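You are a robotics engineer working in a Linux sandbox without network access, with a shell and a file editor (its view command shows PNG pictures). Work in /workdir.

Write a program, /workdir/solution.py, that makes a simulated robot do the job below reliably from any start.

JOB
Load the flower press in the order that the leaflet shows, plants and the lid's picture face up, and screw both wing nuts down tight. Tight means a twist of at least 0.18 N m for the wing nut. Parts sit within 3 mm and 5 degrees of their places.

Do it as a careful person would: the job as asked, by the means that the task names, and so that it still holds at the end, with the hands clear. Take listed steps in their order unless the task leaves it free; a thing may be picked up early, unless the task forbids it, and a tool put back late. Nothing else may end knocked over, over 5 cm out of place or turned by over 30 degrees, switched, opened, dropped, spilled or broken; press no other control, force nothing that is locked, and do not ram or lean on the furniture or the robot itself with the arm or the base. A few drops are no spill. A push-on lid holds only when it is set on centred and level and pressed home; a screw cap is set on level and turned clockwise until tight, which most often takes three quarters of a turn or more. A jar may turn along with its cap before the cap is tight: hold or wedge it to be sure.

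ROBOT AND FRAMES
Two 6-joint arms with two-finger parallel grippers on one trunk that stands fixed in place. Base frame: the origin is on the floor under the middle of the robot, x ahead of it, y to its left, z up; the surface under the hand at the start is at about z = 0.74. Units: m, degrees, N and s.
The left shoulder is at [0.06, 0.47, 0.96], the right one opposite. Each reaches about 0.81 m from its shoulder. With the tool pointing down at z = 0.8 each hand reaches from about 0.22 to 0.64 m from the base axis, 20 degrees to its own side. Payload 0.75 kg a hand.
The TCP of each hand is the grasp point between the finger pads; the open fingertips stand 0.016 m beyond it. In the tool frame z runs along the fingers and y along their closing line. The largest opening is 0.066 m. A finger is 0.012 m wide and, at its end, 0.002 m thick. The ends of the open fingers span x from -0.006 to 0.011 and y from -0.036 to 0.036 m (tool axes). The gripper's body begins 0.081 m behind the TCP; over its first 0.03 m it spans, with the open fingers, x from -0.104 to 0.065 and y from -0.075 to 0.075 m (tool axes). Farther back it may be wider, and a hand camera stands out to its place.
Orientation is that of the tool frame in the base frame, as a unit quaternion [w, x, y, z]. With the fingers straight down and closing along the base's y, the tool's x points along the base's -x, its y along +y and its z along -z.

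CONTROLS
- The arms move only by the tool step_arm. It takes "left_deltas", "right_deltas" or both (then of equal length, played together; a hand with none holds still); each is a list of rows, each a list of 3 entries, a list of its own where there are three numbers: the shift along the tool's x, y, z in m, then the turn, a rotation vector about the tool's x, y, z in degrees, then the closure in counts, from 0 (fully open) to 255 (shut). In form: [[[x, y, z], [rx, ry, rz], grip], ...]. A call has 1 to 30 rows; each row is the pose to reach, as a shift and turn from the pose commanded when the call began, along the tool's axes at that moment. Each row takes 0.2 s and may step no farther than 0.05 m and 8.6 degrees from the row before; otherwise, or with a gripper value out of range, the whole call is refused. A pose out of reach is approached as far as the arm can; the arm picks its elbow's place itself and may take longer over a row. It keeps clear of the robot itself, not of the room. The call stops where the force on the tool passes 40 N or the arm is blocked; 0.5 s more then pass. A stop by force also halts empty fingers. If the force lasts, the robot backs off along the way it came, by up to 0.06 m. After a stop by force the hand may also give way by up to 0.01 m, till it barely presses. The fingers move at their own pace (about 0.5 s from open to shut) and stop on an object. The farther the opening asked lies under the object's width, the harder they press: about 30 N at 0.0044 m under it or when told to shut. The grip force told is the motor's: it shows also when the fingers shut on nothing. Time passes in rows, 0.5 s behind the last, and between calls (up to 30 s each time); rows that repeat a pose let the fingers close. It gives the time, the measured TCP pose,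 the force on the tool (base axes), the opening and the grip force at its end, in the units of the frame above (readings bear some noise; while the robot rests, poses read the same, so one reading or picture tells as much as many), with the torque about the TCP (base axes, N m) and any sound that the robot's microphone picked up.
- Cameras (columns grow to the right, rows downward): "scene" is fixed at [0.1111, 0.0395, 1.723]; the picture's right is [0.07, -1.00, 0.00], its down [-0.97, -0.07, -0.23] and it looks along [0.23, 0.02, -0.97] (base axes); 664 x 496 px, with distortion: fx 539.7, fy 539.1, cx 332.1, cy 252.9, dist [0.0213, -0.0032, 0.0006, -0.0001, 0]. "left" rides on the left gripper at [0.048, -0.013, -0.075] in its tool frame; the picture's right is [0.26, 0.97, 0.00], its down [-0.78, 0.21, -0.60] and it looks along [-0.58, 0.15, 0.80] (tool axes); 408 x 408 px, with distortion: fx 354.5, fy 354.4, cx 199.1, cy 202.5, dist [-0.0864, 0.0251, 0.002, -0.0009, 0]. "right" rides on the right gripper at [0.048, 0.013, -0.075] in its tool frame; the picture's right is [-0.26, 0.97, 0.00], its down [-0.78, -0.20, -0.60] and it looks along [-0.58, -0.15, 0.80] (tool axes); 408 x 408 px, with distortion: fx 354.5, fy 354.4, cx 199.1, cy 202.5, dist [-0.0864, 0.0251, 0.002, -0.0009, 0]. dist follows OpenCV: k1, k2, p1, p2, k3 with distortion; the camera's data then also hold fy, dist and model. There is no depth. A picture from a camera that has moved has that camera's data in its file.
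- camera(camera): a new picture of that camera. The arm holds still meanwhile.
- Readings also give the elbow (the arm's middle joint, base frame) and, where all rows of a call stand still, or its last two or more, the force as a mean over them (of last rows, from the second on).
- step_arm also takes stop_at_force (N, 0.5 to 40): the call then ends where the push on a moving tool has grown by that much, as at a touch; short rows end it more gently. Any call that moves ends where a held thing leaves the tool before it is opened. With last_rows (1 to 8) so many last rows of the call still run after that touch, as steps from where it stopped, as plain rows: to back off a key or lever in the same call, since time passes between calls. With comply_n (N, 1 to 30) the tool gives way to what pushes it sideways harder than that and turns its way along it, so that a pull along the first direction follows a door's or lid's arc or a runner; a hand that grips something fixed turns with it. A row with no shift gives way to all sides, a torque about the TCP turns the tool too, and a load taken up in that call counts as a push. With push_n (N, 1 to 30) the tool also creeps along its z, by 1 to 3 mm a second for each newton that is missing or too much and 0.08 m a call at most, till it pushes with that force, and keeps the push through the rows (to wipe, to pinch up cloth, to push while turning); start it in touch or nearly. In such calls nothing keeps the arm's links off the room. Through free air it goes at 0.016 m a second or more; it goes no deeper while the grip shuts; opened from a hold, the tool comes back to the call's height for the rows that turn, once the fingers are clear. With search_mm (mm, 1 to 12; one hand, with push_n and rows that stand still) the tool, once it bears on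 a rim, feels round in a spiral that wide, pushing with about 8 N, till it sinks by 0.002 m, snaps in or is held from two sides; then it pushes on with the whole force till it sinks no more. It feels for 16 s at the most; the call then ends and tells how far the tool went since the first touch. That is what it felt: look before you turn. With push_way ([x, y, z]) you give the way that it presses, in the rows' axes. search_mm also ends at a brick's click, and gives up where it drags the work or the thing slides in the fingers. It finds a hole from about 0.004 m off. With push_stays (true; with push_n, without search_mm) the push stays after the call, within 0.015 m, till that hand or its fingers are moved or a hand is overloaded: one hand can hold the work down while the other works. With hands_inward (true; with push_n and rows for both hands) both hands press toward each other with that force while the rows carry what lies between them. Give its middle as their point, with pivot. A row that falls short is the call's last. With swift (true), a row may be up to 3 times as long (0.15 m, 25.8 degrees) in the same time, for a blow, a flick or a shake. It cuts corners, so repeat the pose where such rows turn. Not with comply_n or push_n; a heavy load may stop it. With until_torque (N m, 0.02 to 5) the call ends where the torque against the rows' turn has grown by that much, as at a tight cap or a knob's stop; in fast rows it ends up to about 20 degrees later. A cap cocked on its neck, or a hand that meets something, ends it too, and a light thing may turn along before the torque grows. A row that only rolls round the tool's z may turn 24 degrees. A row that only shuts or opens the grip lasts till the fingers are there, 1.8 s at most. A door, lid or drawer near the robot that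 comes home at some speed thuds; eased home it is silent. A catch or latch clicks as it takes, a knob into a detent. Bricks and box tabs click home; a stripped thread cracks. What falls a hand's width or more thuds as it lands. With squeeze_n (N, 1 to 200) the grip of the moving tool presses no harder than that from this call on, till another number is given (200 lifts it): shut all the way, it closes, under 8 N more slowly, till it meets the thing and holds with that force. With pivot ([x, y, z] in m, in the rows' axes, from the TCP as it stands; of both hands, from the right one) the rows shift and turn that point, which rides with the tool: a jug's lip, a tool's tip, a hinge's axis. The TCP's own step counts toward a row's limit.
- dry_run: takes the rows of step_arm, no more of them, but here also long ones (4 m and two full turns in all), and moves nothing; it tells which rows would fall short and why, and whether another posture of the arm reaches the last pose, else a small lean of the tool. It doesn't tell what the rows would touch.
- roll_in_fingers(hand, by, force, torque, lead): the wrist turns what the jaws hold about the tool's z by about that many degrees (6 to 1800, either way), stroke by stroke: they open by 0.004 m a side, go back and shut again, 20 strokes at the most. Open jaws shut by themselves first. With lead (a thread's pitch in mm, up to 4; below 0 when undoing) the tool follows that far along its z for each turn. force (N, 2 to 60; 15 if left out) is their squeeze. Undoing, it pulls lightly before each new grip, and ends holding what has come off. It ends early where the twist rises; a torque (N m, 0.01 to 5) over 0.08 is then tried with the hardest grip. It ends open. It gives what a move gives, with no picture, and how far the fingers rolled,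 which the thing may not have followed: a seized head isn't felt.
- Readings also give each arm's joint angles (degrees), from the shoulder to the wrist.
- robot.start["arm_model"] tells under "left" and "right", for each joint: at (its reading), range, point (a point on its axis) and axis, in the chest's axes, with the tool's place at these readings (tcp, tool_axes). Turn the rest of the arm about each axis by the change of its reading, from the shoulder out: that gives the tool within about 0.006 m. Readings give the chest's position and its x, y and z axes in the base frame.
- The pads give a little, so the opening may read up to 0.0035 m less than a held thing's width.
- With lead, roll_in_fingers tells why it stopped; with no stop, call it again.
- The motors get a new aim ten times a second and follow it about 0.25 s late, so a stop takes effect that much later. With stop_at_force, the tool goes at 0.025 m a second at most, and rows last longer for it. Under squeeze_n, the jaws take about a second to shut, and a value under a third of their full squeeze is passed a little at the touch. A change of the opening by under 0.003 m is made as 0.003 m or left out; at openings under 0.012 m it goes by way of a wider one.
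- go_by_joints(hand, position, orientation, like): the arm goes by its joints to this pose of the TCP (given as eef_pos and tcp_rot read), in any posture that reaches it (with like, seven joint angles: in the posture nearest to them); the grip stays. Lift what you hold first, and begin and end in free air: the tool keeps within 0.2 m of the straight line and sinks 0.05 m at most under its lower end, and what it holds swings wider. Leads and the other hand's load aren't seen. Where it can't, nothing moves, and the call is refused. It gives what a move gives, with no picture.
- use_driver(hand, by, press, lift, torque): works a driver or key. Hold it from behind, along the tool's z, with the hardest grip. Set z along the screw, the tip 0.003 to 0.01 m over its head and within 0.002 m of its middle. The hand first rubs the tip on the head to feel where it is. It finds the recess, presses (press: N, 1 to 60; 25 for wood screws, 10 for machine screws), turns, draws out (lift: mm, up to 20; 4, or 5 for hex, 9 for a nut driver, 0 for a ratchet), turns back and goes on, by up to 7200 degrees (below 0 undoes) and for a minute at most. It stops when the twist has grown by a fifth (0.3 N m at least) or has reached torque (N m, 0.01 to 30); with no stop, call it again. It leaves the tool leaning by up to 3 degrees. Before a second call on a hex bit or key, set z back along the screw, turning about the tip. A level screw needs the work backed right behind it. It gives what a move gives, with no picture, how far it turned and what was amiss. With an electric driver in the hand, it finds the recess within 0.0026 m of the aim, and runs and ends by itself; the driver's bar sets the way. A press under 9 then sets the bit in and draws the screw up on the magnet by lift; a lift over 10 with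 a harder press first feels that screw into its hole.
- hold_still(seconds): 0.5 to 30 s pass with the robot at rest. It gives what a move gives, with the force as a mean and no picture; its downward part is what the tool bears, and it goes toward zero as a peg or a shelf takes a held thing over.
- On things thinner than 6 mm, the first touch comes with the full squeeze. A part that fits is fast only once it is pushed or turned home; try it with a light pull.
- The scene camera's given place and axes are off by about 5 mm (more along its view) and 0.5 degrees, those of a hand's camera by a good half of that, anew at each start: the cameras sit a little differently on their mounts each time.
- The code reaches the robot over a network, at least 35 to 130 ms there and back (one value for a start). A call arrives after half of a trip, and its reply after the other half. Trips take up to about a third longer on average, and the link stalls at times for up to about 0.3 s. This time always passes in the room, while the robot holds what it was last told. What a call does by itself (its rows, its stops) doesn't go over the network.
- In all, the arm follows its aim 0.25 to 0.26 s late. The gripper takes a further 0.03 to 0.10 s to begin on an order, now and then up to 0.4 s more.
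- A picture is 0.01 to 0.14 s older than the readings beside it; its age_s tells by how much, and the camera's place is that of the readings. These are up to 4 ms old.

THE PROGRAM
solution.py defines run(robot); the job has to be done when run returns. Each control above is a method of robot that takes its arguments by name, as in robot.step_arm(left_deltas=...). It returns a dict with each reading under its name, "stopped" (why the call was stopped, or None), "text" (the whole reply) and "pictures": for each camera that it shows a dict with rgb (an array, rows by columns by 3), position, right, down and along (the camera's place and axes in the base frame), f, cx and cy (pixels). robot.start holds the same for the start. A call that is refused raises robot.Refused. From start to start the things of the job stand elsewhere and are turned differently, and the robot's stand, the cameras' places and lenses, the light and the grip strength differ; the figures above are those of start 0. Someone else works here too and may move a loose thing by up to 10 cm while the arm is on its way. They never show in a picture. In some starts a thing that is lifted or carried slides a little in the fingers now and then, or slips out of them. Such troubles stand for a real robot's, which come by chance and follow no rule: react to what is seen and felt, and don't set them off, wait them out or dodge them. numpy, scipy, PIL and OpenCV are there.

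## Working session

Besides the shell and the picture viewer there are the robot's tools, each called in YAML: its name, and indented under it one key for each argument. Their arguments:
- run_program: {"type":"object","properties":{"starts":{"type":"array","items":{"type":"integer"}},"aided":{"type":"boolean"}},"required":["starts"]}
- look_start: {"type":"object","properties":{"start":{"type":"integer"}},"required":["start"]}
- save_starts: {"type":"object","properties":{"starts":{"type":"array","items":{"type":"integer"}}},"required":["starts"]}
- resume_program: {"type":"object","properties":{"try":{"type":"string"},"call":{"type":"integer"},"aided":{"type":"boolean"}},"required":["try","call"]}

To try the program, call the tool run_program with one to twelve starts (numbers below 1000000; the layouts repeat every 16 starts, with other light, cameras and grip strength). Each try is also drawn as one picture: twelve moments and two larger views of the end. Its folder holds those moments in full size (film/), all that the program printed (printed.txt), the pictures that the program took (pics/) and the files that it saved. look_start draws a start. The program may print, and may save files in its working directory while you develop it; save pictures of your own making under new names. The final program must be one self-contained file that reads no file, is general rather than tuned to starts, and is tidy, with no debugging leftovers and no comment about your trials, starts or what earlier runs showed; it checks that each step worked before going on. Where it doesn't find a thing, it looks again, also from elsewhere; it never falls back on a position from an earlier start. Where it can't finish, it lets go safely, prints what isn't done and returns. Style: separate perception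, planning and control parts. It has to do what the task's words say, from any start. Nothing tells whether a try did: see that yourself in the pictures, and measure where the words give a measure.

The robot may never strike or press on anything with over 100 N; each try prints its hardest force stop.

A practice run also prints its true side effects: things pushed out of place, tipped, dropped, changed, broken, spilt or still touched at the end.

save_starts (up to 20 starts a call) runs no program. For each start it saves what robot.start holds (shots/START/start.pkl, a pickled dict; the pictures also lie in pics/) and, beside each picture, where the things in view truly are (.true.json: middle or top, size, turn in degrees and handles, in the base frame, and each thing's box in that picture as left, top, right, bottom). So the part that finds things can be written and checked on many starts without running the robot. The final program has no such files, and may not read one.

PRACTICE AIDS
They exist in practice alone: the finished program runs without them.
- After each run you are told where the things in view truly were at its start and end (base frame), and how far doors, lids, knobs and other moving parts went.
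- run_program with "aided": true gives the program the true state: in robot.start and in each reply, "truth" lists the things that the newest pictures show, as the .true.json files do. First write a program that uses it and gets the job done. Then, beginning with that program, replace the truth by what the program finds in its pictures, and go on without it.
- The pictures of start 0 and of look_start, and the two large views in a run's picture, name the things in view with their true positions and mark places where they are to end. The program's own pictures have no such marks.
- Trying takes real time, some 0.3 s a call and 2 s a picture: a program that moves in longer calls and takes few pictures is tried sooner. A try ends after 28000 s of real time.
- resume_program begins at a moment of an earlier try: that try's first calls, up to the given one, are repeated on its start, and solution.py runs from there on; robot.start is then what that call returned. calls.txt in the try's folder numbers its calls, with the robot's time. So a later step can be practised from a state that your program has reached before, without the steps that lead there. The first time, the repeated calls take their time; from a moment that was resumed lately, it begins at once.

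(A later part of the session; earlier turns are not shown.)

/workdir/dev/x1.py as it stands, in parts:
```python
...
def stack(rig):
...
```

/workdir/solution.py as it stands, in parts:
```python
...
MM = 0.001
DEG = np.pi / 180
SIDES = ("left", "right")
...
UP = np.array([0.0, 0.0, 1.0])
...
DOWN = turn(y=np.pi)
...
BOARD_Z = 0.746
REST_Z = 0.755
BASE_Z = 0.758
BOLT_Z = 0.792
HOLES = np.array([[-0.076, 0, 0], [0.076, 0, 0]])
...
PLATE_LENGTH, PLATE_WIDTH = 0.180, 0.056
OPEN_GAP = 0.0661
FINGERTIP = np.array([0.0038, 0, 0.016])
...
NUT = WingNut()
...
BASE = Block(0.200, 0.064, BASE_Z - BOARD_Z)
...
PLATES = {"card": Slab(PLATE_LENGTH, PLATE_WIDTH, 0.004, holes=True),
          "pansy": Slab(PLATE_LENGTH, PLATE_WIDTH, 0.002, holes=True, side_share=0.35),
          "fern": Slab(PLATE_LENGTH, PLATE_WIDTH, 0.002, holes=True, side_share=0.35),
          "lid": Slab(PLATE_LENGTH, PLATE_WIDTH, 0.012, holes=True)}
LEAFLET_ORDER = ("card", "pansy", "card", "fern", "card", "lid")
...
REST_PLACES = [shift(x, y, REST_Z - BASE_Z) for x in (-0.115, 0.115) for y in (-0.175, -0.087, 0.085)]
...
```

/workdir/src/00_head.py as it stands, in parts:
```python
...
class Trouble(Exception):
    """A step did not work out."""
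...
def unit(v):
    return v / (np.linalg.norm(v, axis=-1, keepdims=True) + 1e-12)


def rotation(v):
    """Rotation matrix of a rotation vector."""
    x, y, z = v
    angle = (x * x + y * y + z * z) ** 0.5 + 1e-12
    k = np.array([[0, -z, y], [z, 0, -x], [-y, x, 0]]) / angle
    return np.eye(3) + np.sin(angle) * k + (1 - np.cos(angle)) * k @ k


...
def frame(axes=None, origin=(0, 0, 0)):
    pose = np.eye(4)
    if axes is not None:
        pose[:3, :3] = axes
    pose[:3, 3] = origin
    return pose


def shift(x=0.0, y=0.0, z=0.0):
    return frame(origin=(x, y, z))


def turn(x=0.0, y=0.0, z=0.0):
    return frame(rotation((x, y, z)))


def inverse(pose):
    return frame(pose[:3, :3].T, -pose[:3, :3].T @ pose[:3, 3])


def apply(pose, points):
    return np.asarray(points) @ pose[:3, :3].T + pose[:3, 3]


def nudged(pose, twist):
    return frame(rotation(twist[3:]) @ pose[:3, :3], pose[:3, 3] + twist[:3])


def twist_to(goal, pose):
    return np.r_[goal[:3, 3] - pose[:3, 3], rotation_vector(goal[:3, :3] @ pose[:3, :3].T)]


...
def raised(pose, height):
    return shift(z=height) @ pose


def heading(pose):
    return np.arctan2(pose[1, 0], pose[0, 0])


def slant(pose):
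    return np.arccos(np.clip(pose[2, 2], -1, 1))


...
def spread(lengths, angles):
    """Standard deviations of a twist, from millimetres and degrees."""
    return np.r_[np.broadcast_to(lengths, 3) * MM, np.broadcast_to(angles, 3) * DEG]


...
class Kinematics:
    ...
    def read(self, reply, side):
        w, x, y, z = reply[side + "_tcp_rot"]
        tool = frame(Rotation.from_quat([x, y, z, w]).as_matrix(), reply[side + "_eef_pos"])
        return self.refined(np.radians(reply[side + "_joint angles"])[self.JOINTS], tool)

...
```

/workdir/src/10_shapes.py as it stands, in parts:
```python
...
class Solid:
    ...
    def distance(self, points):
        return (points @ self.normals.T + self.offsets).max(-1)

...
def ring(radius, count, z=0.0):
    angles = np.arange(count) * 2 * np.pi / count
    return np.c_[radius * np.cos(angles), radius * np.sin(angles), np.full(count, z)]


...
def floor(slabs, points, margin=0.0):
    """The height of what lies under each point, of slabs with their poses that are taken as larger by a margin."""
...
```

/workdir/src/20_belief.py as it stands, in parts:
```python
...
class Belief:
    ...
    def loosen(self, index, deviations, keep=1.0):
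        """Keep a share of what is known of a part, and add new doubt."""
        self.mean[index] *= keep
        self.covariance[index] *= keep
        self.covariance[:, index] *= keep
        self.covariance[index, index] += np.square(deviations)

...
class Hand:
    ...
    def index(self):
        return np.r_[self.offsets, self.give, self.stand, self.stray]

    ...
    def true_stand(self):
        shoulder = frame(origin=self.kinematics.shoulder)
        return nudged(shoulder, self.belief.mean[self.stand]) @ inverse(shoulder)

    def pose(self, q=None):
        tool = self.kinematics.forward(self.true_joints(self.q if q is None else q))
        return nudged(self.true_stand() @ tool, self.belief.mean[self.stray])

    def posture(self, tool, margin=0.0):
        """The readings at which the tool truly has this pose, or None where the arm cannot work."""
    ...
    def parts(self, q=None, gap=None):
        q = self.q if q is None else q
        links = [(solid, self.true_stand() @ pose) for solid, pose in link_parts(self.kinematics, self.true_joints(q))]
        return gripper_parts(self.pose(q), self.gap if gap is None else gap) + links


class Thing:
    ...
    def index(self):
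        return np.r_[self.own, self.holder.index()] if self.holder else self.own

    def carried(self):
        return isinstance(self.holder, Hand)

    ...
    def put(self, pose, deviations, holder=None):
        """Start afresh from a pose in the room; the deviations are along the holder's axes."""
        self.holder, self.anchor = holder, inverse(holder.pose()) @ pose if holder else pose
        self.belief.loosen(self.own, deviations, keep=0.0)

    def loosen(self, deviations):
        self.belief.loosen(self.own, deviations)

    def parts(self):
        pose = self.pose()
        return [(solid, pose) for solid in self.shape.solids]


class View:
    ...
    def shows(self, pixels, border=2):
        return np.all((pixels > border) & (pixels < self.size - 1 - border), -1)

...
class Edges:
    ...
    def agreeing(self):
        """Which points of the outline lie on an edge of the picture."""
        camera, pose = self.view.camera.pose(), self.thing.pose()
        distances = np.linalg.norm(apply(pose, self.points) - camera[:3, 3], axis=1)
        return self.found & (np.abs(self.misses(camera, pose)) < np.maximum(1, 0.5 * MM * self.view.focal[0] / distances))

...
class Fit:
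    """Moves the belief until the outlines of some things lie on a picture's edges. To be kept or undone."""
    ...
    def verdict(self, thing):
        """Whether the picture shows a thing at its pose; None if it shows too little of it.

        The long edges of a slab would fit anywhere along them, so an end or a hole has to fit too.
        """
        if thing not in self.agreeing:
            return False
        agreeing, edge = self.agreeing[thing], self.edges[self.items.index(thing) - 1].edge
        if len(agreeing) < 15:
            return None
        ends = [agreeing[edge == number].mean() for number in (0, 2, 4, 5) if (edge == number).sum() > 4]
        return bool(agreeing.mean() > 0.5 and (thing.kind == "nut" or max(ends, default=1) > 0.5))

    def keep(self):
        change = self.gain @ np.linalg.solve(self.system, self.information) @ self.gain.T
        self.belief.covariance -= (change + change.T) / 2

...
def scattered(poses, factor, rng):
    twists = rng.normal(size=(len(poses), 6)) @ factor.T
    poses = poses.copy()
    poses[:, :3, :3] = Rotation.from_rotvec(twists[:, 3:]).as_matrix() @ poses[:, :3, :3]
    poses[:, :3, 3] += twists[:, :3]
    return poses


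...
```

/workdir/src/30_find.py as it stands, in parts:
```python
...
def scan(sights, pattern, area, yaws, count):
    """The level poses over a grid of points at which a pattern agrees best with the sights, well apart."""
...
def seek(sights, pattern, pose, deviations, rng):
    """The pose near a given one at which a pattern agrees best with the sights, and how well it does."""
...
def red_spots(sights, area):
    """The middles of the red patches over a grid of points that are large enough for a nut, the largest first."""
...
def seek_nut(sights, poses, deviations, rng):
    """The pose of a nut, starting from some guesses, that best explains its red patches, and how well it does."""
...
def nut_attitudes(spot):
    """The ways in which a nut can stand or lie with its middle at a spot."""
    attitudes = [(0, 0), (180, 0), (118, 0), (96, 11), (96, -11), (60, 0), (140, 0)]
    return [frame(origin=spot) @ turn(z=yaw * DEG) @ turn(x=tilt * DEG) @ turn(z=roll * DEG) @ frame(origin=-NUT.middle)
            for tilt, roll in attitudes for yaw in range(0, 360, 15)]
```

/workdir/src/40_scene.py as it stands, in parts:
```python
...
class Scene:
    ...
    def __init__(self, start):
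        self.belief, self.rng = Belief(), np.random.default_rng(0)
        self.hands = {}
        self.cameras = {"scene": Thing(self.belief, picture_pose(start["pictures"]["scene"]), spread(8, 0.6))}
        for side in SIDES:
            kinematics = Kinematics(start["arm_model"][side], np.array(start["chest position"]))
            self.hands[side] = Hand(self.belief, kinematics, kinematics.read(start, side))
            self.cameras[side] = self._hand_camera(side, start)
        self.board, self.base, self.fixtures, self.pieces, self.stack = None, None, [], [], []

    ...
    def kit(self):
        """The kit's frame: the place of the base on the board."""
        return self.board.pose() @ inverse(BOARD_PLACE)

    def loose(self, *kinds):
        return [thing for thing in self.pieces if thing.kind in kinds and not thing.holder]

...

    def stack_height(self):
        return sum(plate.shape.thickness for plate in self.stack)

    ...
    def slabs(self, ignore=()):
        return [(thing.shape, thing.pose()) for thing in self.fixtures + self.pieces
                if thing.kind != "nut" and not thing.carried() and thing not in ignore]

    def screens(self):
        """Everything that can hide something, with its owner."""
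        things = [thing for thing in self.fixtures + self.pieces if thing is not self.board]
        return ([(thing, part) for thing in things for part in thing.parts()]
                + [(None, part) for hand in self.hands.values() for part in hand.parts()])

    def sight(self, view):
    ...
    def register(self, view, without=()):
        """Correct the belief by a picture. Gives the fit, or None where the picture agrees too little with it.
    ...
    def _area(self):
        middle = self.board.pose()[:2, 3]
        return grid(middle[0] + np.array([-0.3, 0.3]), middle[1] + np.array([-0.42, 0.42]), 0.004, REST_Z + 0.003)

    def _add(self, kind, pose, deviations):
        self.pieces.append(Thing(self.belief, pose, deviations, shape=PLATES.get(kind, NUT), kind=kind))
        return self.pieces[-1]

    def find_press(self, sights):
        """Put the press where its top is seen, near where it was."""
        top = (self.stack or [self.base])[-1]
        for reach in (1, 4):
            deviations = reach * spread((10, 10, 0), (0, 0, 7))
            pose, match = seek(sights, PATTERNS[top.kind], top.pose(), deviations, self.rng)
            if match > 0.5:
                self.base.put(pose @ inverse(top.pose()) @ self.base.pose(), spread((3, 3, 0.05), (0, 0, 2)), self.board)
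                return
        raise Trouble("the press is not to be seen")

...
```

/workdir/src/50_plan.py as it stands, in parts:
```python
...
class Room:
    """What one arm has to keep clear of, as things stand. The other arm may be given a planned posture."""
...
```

```bash
cd /workdir; python3 - <<'EOF'
import re
def sub(path, old, new, count=1):
    s=open(path).read(); assert s.count(old)>=1, (path, old[:60]); open(path,'w').write(s.replace(old,new,count))

# ---- belief
sub('src/20_belief.py','''        ends = [agreeing[edge == number].mean() for number in (0, 2, 4, 5) if (edge == number).sum() > 4]
        return bool(agreeing.mean() > 0.5 and (thing.kind == "nut" or max(ends, default=1) > 0.5))
''','''        if thing.kind == "nut" or agreeing.mean() < 0.5:
            return bool(agreeing.mean() >= 0.5)
        ends = [agreeing[edge == number].mean() for number in (0, 2, 4, 5) if (edge == number).sum() > 4]
        return bool(max(ends) > 0.5) if ends else None
''')
sub('src/20_belief.py','''    def pose(self, q=None):
        tool = self.kinematics''','''    def distance(self, point):
        """How far a point lies from the shoulder, seen from above."""
        return np.linalg.norm((point - apply(self.true_stand(), self.kinematics.shoulder))[:2])

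    def pose(self, q=None):
        tool = self.kinematics''')

# ---- scene
s=open('src/40_scene.py').read()
head=s[:s.index('    def find_press(self')]
head=head.replace('self.board, self.base, self.fixtures, self.pieces, self.stack = None, None, [], [], []',
 'self.board, self.base, self.fixtures, self.pieces = None, None, [], []\n        self.stack, self.tight = [], []')
head=head.replace('''    def stack_height(self):''','''    def top(self):
        return (self.stack or [self.base])[-1]

    def stack_height(self):''')
tail='''    def _fit_to(self, sights, things):
        """Fit the outlines of some things to sights."""
        for sight in sights if things else ():
            screens = [(None, part) for part in sight.screens]
            Fit(sight.view, things, lambda: screens + self.screens(hands=False), (4, 3, 2, 1.5)).keep()

    def find_press(self, sights):
        """Put the press where its top is seen, near where it was. Tells whether it is seen."""
        top = self.top()
        for reach in (1, 4):
            deviations = reach * spread((10, 10, 0), (0, 0, 7))
            pose, match = seek(sights, PATTERNS[top.kind], top.pose(), deviations, self.rng)
            if match > 0.5:
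                self.move_press(pose @ inverse(top.pose()) @ self.base.pose(), 2)
                self._fit_to(sights, list({self.base, top}))
                return True
        return False

    def move_press(self, pose, doubt):
        """Take the press as standing on the board at about this pose, within a doubt in millimetres."""
        level = shift(*pose[:2, 3], BASE_Z) @ turn(z=heading(pose))
        self.base.put(level, spread((doubt, doubt, 0.05), (0.02, 0.02, 0.7 * doubt)), self.board)

    def find_plates(self, sights):
        """Find afresh the plates that are not yet on the press."""
        self.pieces = [thing for thing in self.pieces if thing.holder or thing.kind == "nut"]
        top, wanted = self.base.pose() @ shift(z=self.stack_height()), LEAFLET_ORDER[len(self.stack):]
        for kind in set(wanted):
            count, found = wanted.count(kind), []
            for pose in scan(sights, PATTERNS[kind], self._area(), np.arange(0, 360, 8) * DEG, count + 1):
                over_press = np.linalg.norm((pose - top)[:2, 3]) < 0.04
                pose[2, 3] = (top[2, 3] + 0.010 if over_press else REST_Z) + PLATES[kind].thickness
                pose, match = seek(sights, PATTERNS[kind], pose, spread((5, 5, 16 if over_press else 6), 5), self.rng)
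                if match > 0.45:
                    found.append((over_press - match, pose))
            for _, pose in sorted(found, key=lambda entry: entry[0])[:count]:
                backward = kind != "fern" and pose[:3, 0] @ top[:3, 0] < 0
                self._add(kind, pose @ turn(z=np.pi * backward), spread(3, 3))
        self._fit_to(sights, self.loose(*PLATES))
        for plate in self.loose(*PLATES):
            self._settle(plate)

    def find_resting_plates(self, sight):
        """Find the plates that lie squarely on rests. One sight is enough for that, as their height is known."""
        for place in REST_PLACES:
            options = [(kind, self.kit() @ place @ shift(z=PLATES[kind].thickness)) for kind in PLATES]
            found = [(kind, *seek([sight], PATTERNS[kind], pose, spread((4, 4, 0), (0, 0, 3)), self.rng))
                     for kind, pose in options]
            kind, pose, match = max(found, key=lambda entry: entry[2])
            if match > 0.65:
                self._add(kind, pose, spread((5, 5, 0.3), (0.3, 0.2, 2)))

    def _settle(self, plate):
        """A plate that is seen to lie about level on the table, the board or a rest, does so exactly."""
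        pose = plate.pose()
        under = floor(self.slabs(self.pieces), apply(pose, np.r_[plate.shape.border, ring(0.005, 4)])).max()
        height = under + plate.shape.thickness
        if abs(pose[2, 3] - height) < 2.5 * MM and slant(pose) < 3.5 * DEG and under < REST_Z + MM:
            plate.put(shift(*pose[:2, 3], height) @ turn(z=heading(pose)), spread((2, 2, 0.4), (0.3, 0.2, 1)))
        else:
            plate.put(pose, spread(2, (3, 3, 1.5)))

    def seat(self, plate):
        """Count a plate to the stack if it is the next one and lies flat on the stack. Tells whether it does."""
        local, height = inverse(self.base.pose()) @ plate.pose(), self.stack_height() + plate.shape.thickness
        place = shift(z=height) @ turn(z=np.pi * (local[0, 0] < 0))
        seated = (plate.kind == LEAFLET_ORDER[len(self.stack)]
                  and np.abs(apply(local, HOLES) - apply(place, HOLES)).max() < 2.5 * MM)
        if seated:
            pose = self.base.pose() @ shift(*local[:2, 3], height) @ turn(z=heading(local))
            plate.put(pose, spread((0.6, 0.6, 0.2), (0.1, 0.1, 0.4)), self.base)
            self.stack.append(plate)
        return seated

    def find_nuts(self, sights):
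        """Find afresh, and roughly, the nuts that are not yet tight."""
        self.pieces = [thing for thing in self.pieces if thing.kind != "nut" or thing in self.tight]
        area = self._area()
        area[..., 2] = floor(self.slabs(), area.reshape(-1, 3)).reshape(area.shape[:2]) + 0.008
        found = [seek_nut(sights, nut_attitudes(spot), spread(3, 9), self.rng) for spot in red_spots(sights, area)[:4]]
        for pose, match in sorted(found, key=lambda entry: -entry[1]):
            others = [thing.pose()[:3, 3] for thing in self.pieces if thing.kind == "nut"]
            if match > 0.35 and len(others) < 2 and all(np.linalg.norm(pose[:3, 3] - other) > 0.025 for other in others):
                self._add("nut", pose, spread(3, 15))

    def examine_nut(self, nut, sights):
        """Find from close sights just how a nut lies or stands. One that stands on a bolt belongs to the press."""
        pose, match = seek_nut(sights, nut_attitudes(apply(nut.pose(), NUT.middle)), spread(3, 9), self.rng)
        if match < 0.55:
            raise Trouble("a nut is not where it was")
        nut.put(pose, spread(1.2, 4))
        bolts = np.linalg.norm((apply(self.base.pose(), HOLES) - pose[:3, 3])[:, :2], axis=1)
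        under = floor(self.slabs(), pose[None, :3, 3])[0]
        if slant(pose) < 15 * DEG and bolts.min() < 3 * MM:
            self.mount(nut, bolts.argmin(), pose)
        elif slant(pose) < 15 * DEG and abs(pose[2, 3] - under) < 2.5 * MM:
            nut.put(shift(*pose[:2, 3], under) @ turn(z=heading(pose)), spread((1, 1, 0.2), (0.3, 0.3, 3)))

    def mount(self, nut, bolt, pose):
        """Take a nut as standing on a bolt, with about the height and heading of a pose."""
        local = inverse(self.base.pose()) @ pose
        height = np.clip(local[2, 3], self.stack_height(), BOLT_Z - BASE_Z)
        nut.put(self.base.pose() @ shift(*HOLES[bolt, :2], height) @ turn(z=heading(local)),
                spread((0.4, 0.4, 0.6), (0.6, 0.6, 4)), self.base)

    def follow(self, views, doubts):
        """Correct the poses of things that may have moved by these doubts; search for those that fit no picture."""
        for thing, deviations in doubts.items():
            thing.loosen(deviations)
        before = {thing: thing.local() for thing in doubts}
        lost = self._unconfirmed(doubts, views)
        for thing in lost:
            start = thing.holder.pose() @ before[thing] if thing.holder else before[thing]
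            if not self._search(thing, start, [self.sight(view) for view in views]):
                raise Trouble("the %s is not where it was" % thing.kind)
        if lost:
            self._unconfirmed(lost, views)

    def _unconfirmed(self, things, views):
        """Register pictures, and give the things that some of them miss and none of them shows."""
        fits, lost = [self.register(view) for view in views], []
        for thing in things:
            shown = {thing, self.top()} if thing is self.base else {thing}
            verdicts = [fit.verdict(part) if fit else False for fit in fits for part in shown]
            if False in verdicts and True not in verdicts:
                lost.append(thing)
        return lost

    def _search(self, thing, start, sights):
        """Search for a thing near a pose. Tells whether it was found."""
        if thing is self.base:
            return self.find_press(sights)
        wide = spread(5, 10) if thing.carried() else spread((5, 5, 0.5), (1, 1, 6))
        if thing.kind == "nut":
            guesses = [start] + list(scattered(np.tile(start, (200, 1, 1)), np.diag(1.5 * wide), self.rng))
            pose, match = seek_nut(sights, guesses, 0.5 * wide, self.rng)
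        else:
            pose, match = seek(sights, PATTERNS[thing.kind], start, wide, self.rng)
        if match > 0.55:
            thing.put(pose, 0.3 * wide, thing.holder)
        return match > 0.55
'''
head=head.replace('''    def screens(self):
        """Everything that can hide something, with its owner."""
        things = [thing for thing in self.fixtures + self.pieces if thing is not self.board]
        return ([(thing, part) for thing in things for part in thing.parts()]
                + [(None, part) for hand in self.hands.values() for part in hand.parts()])
''','''    def screens(self, hands=True):
        """Everything that can hide something, with its owner."""
        things = [thing for thing in self.fixtures + self.pieces if thing is not self.board]
        return ([(thing, part) for thing in things for part in thing.parts()]
                + [(None, part) for hand in self.hands.values() if hands for part in hand.parts()])
''')
open('src/40_scene.py','w').write(head+tail)
EOF
sed -i 's/for kind in set(wanted):/for kind in dict.fromkeys(wanted):/; s/list({self.base, top})/[self.base] + self.stack[-1:]/; s/shown = {thing, self.top()} if thing is self.base else {thing}/shown = [thing] + self.stack[-1:] * (thing is self.base)/' src/40_scene.py
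cat > src/55_plan_plates.py <<'EOF'


# ======================================================================================================
# Planning II: which plate to move, where to, and how to hold it
# ======================================================================================================

class Grip:
    """A way to hold a thing: the hand, the tool's pose in the thing's frame, where the thing is to go, its width."""

    def __init__(self, side, tool, goal=None, width=PLATE_WIDTH, cost=0.0):
        self.side, self.tool, self.goal, self.width, self.cost = side, tool, goal, width, cost


def plate_grips(shape):
    """Tool poses across a plate's width, each with its cost. A lean or a place off the middle gives reach."""
    thick = shape.thickness > 0.008
    depths = [(0.010, 0), (0.007, 1), (0.004, 4)] if thick else [
        (shape.thickness + extra, cost) for extra, cost in ((0.004, 0), (0.002, 1.5), (-0.0002, 5))]
    for lean, offset, half_turn, (depth, cost) in itertools.product(range(-48, 49, 8), range(-60, 61, 15),
                                                                    (0, np.pi), depths):
        tip = shift(offset * MM, 0, 0.0058 * abs(np.sin(lean * DEG)) - depth)
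        yield (cost + (lean / 28) ** 2 + (offset / (30 if thick else 45)) ** 2,
               tip @ turn(y=lean * DEG) @ turn(z=half_turn) @ DOWN @ frame(origin=-FINGERTIP))


def working_postures(hand, tool, height=0.05):
    """The postures at a pose and above it, or None if one of them is out of reach."""
    low = hand.posture(tool, margin=0.6)
    high = None if low is None else hand.posture(raised(tool, height), margin=0.0)
    return None if high is None else (low, high)


def plan_carry(scene, plate, goals, start=None, ignore=()):
    """The best grip with which one hand takes a plate to one of the goals, or None."""
    options, start = [], plate.pose() if start is None else start
    for side, hand in scene.hands.items():
        for cost, tool in plate_grips(plate.shape):
            picking = working_postures(hand, start @ tool)
            for goal in goals if picking else ():
                placing = working_postures(hand, raised(goal @ tool, 0.006))
                if placing:
                    strain = 0.5 * hand.kinematics.strain(picking[0]) + 1.5 * hand.kinematics.strain(placing[0])
                    options.append((Grip(side, tool, goal, cost=cost + strain), picking, placing))
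    rooms = {side: Room(scene, side, ignore=[plate, *ignore], other_arm=False) for side in SIDES}
    for grip, picking, placing in sorted(options, key=lambda option: option[0].cost):
        room = rooms[grip.side]
        on_surface = apply(grip.tool, FINGERTIP)[2] > -plate.shape.thickness and plate.shape.thickness < 0.008
        if (room.fits(picking[0], OPEN_GAP, -0.7 * MM if on_surface else MM) and room.fits(picking[1], OPEN_GAP)
                and room.fits(placing[0], OPEN_GAP, 0)):
            return grip
    return None


def plan_load(scene, plate, start=None):
    """The grip that takes a plate onto the stack. Blotters keep their direction; cards and the lid have none."""
    seat = scene.base.pose() @ shift(z=scene.stack_height() + plate.shape.thickness)
    return plan_carry(scene, plate, [seat] + [seat @ turn(z=np.pi)] * (plate.kind in ("card", "lid")), start)


def intruders(scene, shape, pose, margin=0.0):
    """The loose things that stand over the top face of a slab or a margin around it, the highest first."""
    found = []
    for thing in scene.loose("nut", *PLATES):
        points = apply(inverse(pose) @ thing.pose(), thing.shape.rim)
        over = np.all(np.abs(points[:, :2]) < np.array([shape.length, shape.width]) / 2 + margin, 1)
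        if np.any(points[over, 2] > MM):
            found.append(thing)
    return sorted(found, key=lambda thing: -thing.pose()[2, 3])


def plan_put_aside(scene, plate):
    """The grip that takes a plate to a free rest from which it can be loaded later, or None."""
    plans = []
    for place in REST_PLACES:
        rest = scene.kit() @ place
        there = np.linalg.norm((rest - plate.pose())[:2, 3]) < 0.01 and slant(plate.pose()) < DEG
        press = apply(inverse(rest) @ scene.base.pose(), BASE.rim)
        taken = (set(intruders(scene, plate.shape, raised(rest, -0.012), 0.008)) - {plate}
                 or np.all(np.abs(press[:, :2]) < (0.095, 0.042), 1).any())
        for half_turn in () if there or taken else (0, np.pi):
            goal = rest @ shift(z=plate.shape.thickness) @ turn(z=half_turn)
            first = plan_carry(scene, plate, [goal])
            second = first and plan_load(scene, plate, goal)
            if second:
                plans.append((first.cost + second.cost, first))
    return min(plans, key=lambda plan: plan[0])[1] if plans else None
EOF
cat > src/57_plan_nuts.py <<'EOF'


# ======================================================================================================
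# Planning III: how to stand a nut up, which hand turns it, and where the press stands for that
# ======================================================================================================

WINGS_WIDTH, HUB_WIDTH, LEEWAY = 0.040, 0.012, 0.010
TURNING_REACH = 0.575  # up to here, seen from above, a hand works well straight down
LANE = 0.030  # so far the press can slide toward either row of rests


def pad_margin(points):
    """How far points of the tool frame lie inside the rim of the finger pads."""
    back = FINGERTIP[2] - points[..., 2]
    return np.minimum(back, 0.00575 + 0.18 * back - np.abs(points[..., 0] - FINGERTIP[0]))


def tool_axes(closing, lean):
    along = rotation(closing * lean) @ unit(closing * closing[2] - UP)
    return np.c_[np.cross(closing, along), closing, along]


def tip_grip(room, pose, axes):
    """A tool pose that closes on both wing tips of a nut, as well inside the pads as the floor lets it."""
    tips, across = apply(pose, NUT.TIPS), unit(np.cross(axes[:, 1], UP))
    down = unit(axes[:, 1] * axes[2, 1] - UP)
    offsets = np.array([a * across + d * down for a in range(-8, 9) for d in np.arange(0, 9, 0.25)]) * MM
    origins = tips.mean(0) - axes @ FINGERTIP + offsets
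    ends = [(x, side * (WINGS_WIDTH / 2 + y), 0.016) for x in (-0.002, 0.0095) for side in (-1, 1)
            for y in (0, LEEWAY / 2 + 0.002)]
    corners = (origins[:, None] + ends @ axes.T).reshape(-1, 3)
    clear = (corners[:, 2] - floor(room.slabs, corners, MM)).reshape(len(origins), -1).min(1) > 0.3 * MM
    margins = np.where(clear, pad_margin((tips - origins[:, None]) @ axes).min(1), -1)
    best = (np.minimum(margins, 0.0055) - 0.01 * np.linalg.norm(offsets, axis=1)).argmax()
    return frame(axes, origins[best]), margins[best]


def workable(room, tool, width):
    """The cost of working at a tool pose with the fingers a little wider than this, or None if that cannot be."""
    postures = working_postures(room.hand, tool, 0.04)
    if postures and room.fits(postures[0], width + LEEWAY, 0.1 * MM) and room.fits(postures[1], width + LEEWAY):
        return 0.5 * room.hand.kinematics.strain(postures[0]) + (slant(tool @ DOWN) / (35 * DEG)) ** 2
    return None


def wing_grips(room, pose):
    """Workable grips on a nut's wing tips."""
    grips, wings = [], pose[:3, 0]
    slope = np.arcsin(wings[2])
    slopes = {slope - np.clip(slope, -ease, ease) for ease in (0, 7 * DEG, 14 * DEG)} if abs(slope) > 4 * DEG else {0}
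    for sign, lean in itertools.product((1, -1), range(-54, 55, 6)):
        closings = [sign * (np.cos(s) * unit(wings * [1, 1, 0]) + np.sin(s) * UP) for s in slopes]
        tool, margin = max((tip_grip(room, pose, tool_axes(c, lean * DEG)) for c in closings), key=lambda g: g[1])
        cost = workable(room, tool, WINGS_WIDTH) if margin > -0.3 * MM else None
        if cost is not None:
            grips.append(Grip(room.side, inverse(pose) @ tool, None, WINGS_WIDTH, cost + 2 / (1 + margin / MM)))
    return grips


def hub_grips(room, pose):
    """Workable grips on a nut's hub: on its two ends if it lies, on its flanks if it stands."""
    lying = abs(pose[2, 2]) < 0.55
    grips, closing, width = [], pose[:3, 2 if lying else 1], HUB_WIDTH + 0.004 * (not lying)
    for sign, lean in itertools.product((1, -1), range(-50, 51, 10)) if abs(closing[2]) < 0.55 else ():
        axes = tool_axes(sign * closing, lean * DEG)
        tool = frame(axes, apply(pose, (0, 0, HUB_WIDTH / 2)) + 0.001 * axes[:, 2] - axes @ FINGERTIP)
        cost = workable(room, tool, width)
        if cost is not None:
            grips.append(Grip(room.side, inverse(pose) @ tool, None, width, cost + 4))
    return grips


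def free_spots(room):
    """Level places, beside the lane of the press, where a nut has room around it."""
    others = [thing.pose()[:3, 3] for thing in room.scene.loose("nut") if thing not in room.ignore]
    spots = []
    for x, y in itertools.product((-0.2, -0.14, -0.085, 0, 0.085, 0.14, 0.2), (-0.21, -0.175, -0.131, -0.087)):
        around = apply(room.scene.kit(), np.r_[[[x, y, 0]], ring(0.0125, 8) + [x, y, 0]])
        heights = floor(room.slabs, around)
        level = np.ptp(heights) < 0.5 * MM and heights[0] < REST_Z + 0.5 * MM
        if level and floor(room.slabs, around, 0.008).max() < heights[0] + 0.5 * MM:
            spot = np.r_[around[0, :2], heights[0]]
            if all(np.linalg.norm(other - spot) > 0.06 for other in others):
                spots.append(spot)
    return spots


def resting_on(spot, attitude):
    """The pose of a nut in this attitude that just touches the floor, with its middle over a spot."""
    middle = attitude[:3, :3] @ NUT.middle
    return frame(attitude[:3, :3], spot - [middle[0], middle[1], apply(attitude, NUT.corners)[:, 2].min()])


def nut_goals(room, turner):
    """Poses in which to leave a nut, each with its cost.

    Best is upright within the reach of the hand that is to turn it; a nut that leans a little drops onto its foot.
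    Failing that, it is left lying where, and how, it is easiest to stand up.
    """
    goals = []
    for spot in free_spots(room):
        reach = room.scene.hands[turner].distance(spot)
        cost = 2 * abs(reach - 0.42) + (3 + 20 * (reach - TURNING_REACH)) * (reach > TURNING_REACH - 0.015)
        narrow = spot[2] > BOARD_Z + MM
        for yaw, lean in itertools.product(range(0, 360, 20), (0, 10, -10, 20, -20, 28, -28)):
            attitude = turn(z=yaw * DEG) @ turn(x=lean * DEG)
            goals.append((cost + (lean / (10 if narrow else 14)) ** 2 + narrow, resting_on(spot, attitude)))
        outward = spot - room.hand.kinematics.shoulder
        for yaw, lean in itertools.product((0, 180, 30, -30, 150, 210), (90, -90)) if not narrow else ():
            attitude = turn(z=np.arctan2(outward[1], outward[0]) + yaw * DEG) @ turn(x=lean * DEG)
            goals.append((12 + 4 * abs(room.hand.distance(spot) - 0.42) + abs(np.sin(yaw * DEG)),
                          resting_on(spot, attitude)))
    return goals


def plan_set_down(room, grips, turner):
    """The cheapest of some grips on a nut together with a goal for it, or None."""
    costs, goals = map(np.array, zip(*nut_goals(room, turner)))
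    pairs = []
    for grip in grips:
        leans = np.arccos(np.clip(-(goals @ grip.tool)[:, 2, 2], -1, 1))
        pairs += [(grip.cost + costs[i] + (leans[i] / (35 * DEG)) ** 2, grip, goals[i])
                  for i in np.flatnonzero(leans < 62 * DEG)]
    for cost, grip, goal in sorted(pairs, key=lambda pair: pair[0]):
        tool = raised(goal @ grip.tool, MM)
        if room.hand.posture(tool, margin=1.0) is not None and workable(room, tool, grip.width) is not None:
            return Grip(room.side, grip.tool, goal, grip.width, cost)
    return None


def plan_nut_move(scene, nut, turner):
    """The next pick and place on the way to having a nut upright for the hand that is to turn it, or None."""
    rooms = [Room(scene, side, ignore=[nut], other_arm=False) for side in SIDES]
    plans = [plan_set_down(room, wing_grips(room, nut.pose()) + hub_grips(room, nut.pose()), turner) for room in rooms]
    return min(filter(None, plans), key=lambda grip: grip.cost, default=None)


def turning_grips(side):
    """The two grips from straight above on the wing tips of an upright nut."""
    return [Grip(side, shift(z=0.005) @ turn(z=yaw) @ DOWN @ frame(origin=-FINGERTIP), width=WINGS_WIDTH)
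            for yaw in (np.pi / 2, -np.pi / 2)]


def plan_nut_pick(scene, nut, side):
    """The grip with which a hand takes a loose nut to a bolt; None unless it stands upright beside the lane."""
    room, pose = Room(scene, side, ignore=[nut], other_arm=False), nut.pose()
    if slant(pose) > 6 * DEG or abs(apply(inverse(scene.kit()), pose[:3, 3])[1]) < 0.075:
        return None
    costs = [(workable(room, pose @ grip.tool, grip.width), grip) for grip in turning_grips(side)]
    return min((entry for entry in costs if entry[0] is not None), key=lambda entry: entry[0], default=(0, None))[1]


def bolt_reach(scene, bolt, side, base):
    return scene.hands[side].distance(apply(base, HOLES[bolt]))


def plan_turning(scene):
    """For each bolt the hand that turns its nut, and the place in the kit's frame where the press stands meanwhile."""
    places = sorted((shift(x, y) for x in np.arange(-13, 14) * 0.01 for y in (0, -LANE / 2, -LANE)),
                    key=lambda place: np.linalg.norm(place[:3, 3]))

    def excess(bolt, side, place):
        slid = place is not places[0]
        return max(bolt_reach(scene, bolt, side, scene.kit() @ place) - TURNING_REACH + 0.015 * slid, 0)

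    def cost(bolts, side, place):
        return np.linalg.norm(place[:3, 3]) + 20 * sum(excess(bolt, side, place) for bolt in bolts)

    options = list(itertools.product(SIDES, places))
    apart = [min(options, key=lambda option: cost([bolt], *option)) for bolt in (0, 1)]
    return [min(options, key=lambda option: cost([0, 1], *option))] * 2 if apart[0][0] == apart[1][0] else apart


def plan_slide(scene, goal):
    """A grip on the lid that slides the press toward a pose, as far as one hand can, or None."""
    lid, start = scene.stack[-1], scene.base.pose()
    for share in (1, 0.5):
        end = nudged(start, twist_to(goal, start) * [share, share, 0, 0, 0, 1])
        grip = plan_carry(scene, lid, [end @ lid.local()], ignore=[scene.base] + scene.stack)
        if grip:
            return grip
    return None
EOF
```

```text
(no output)
```

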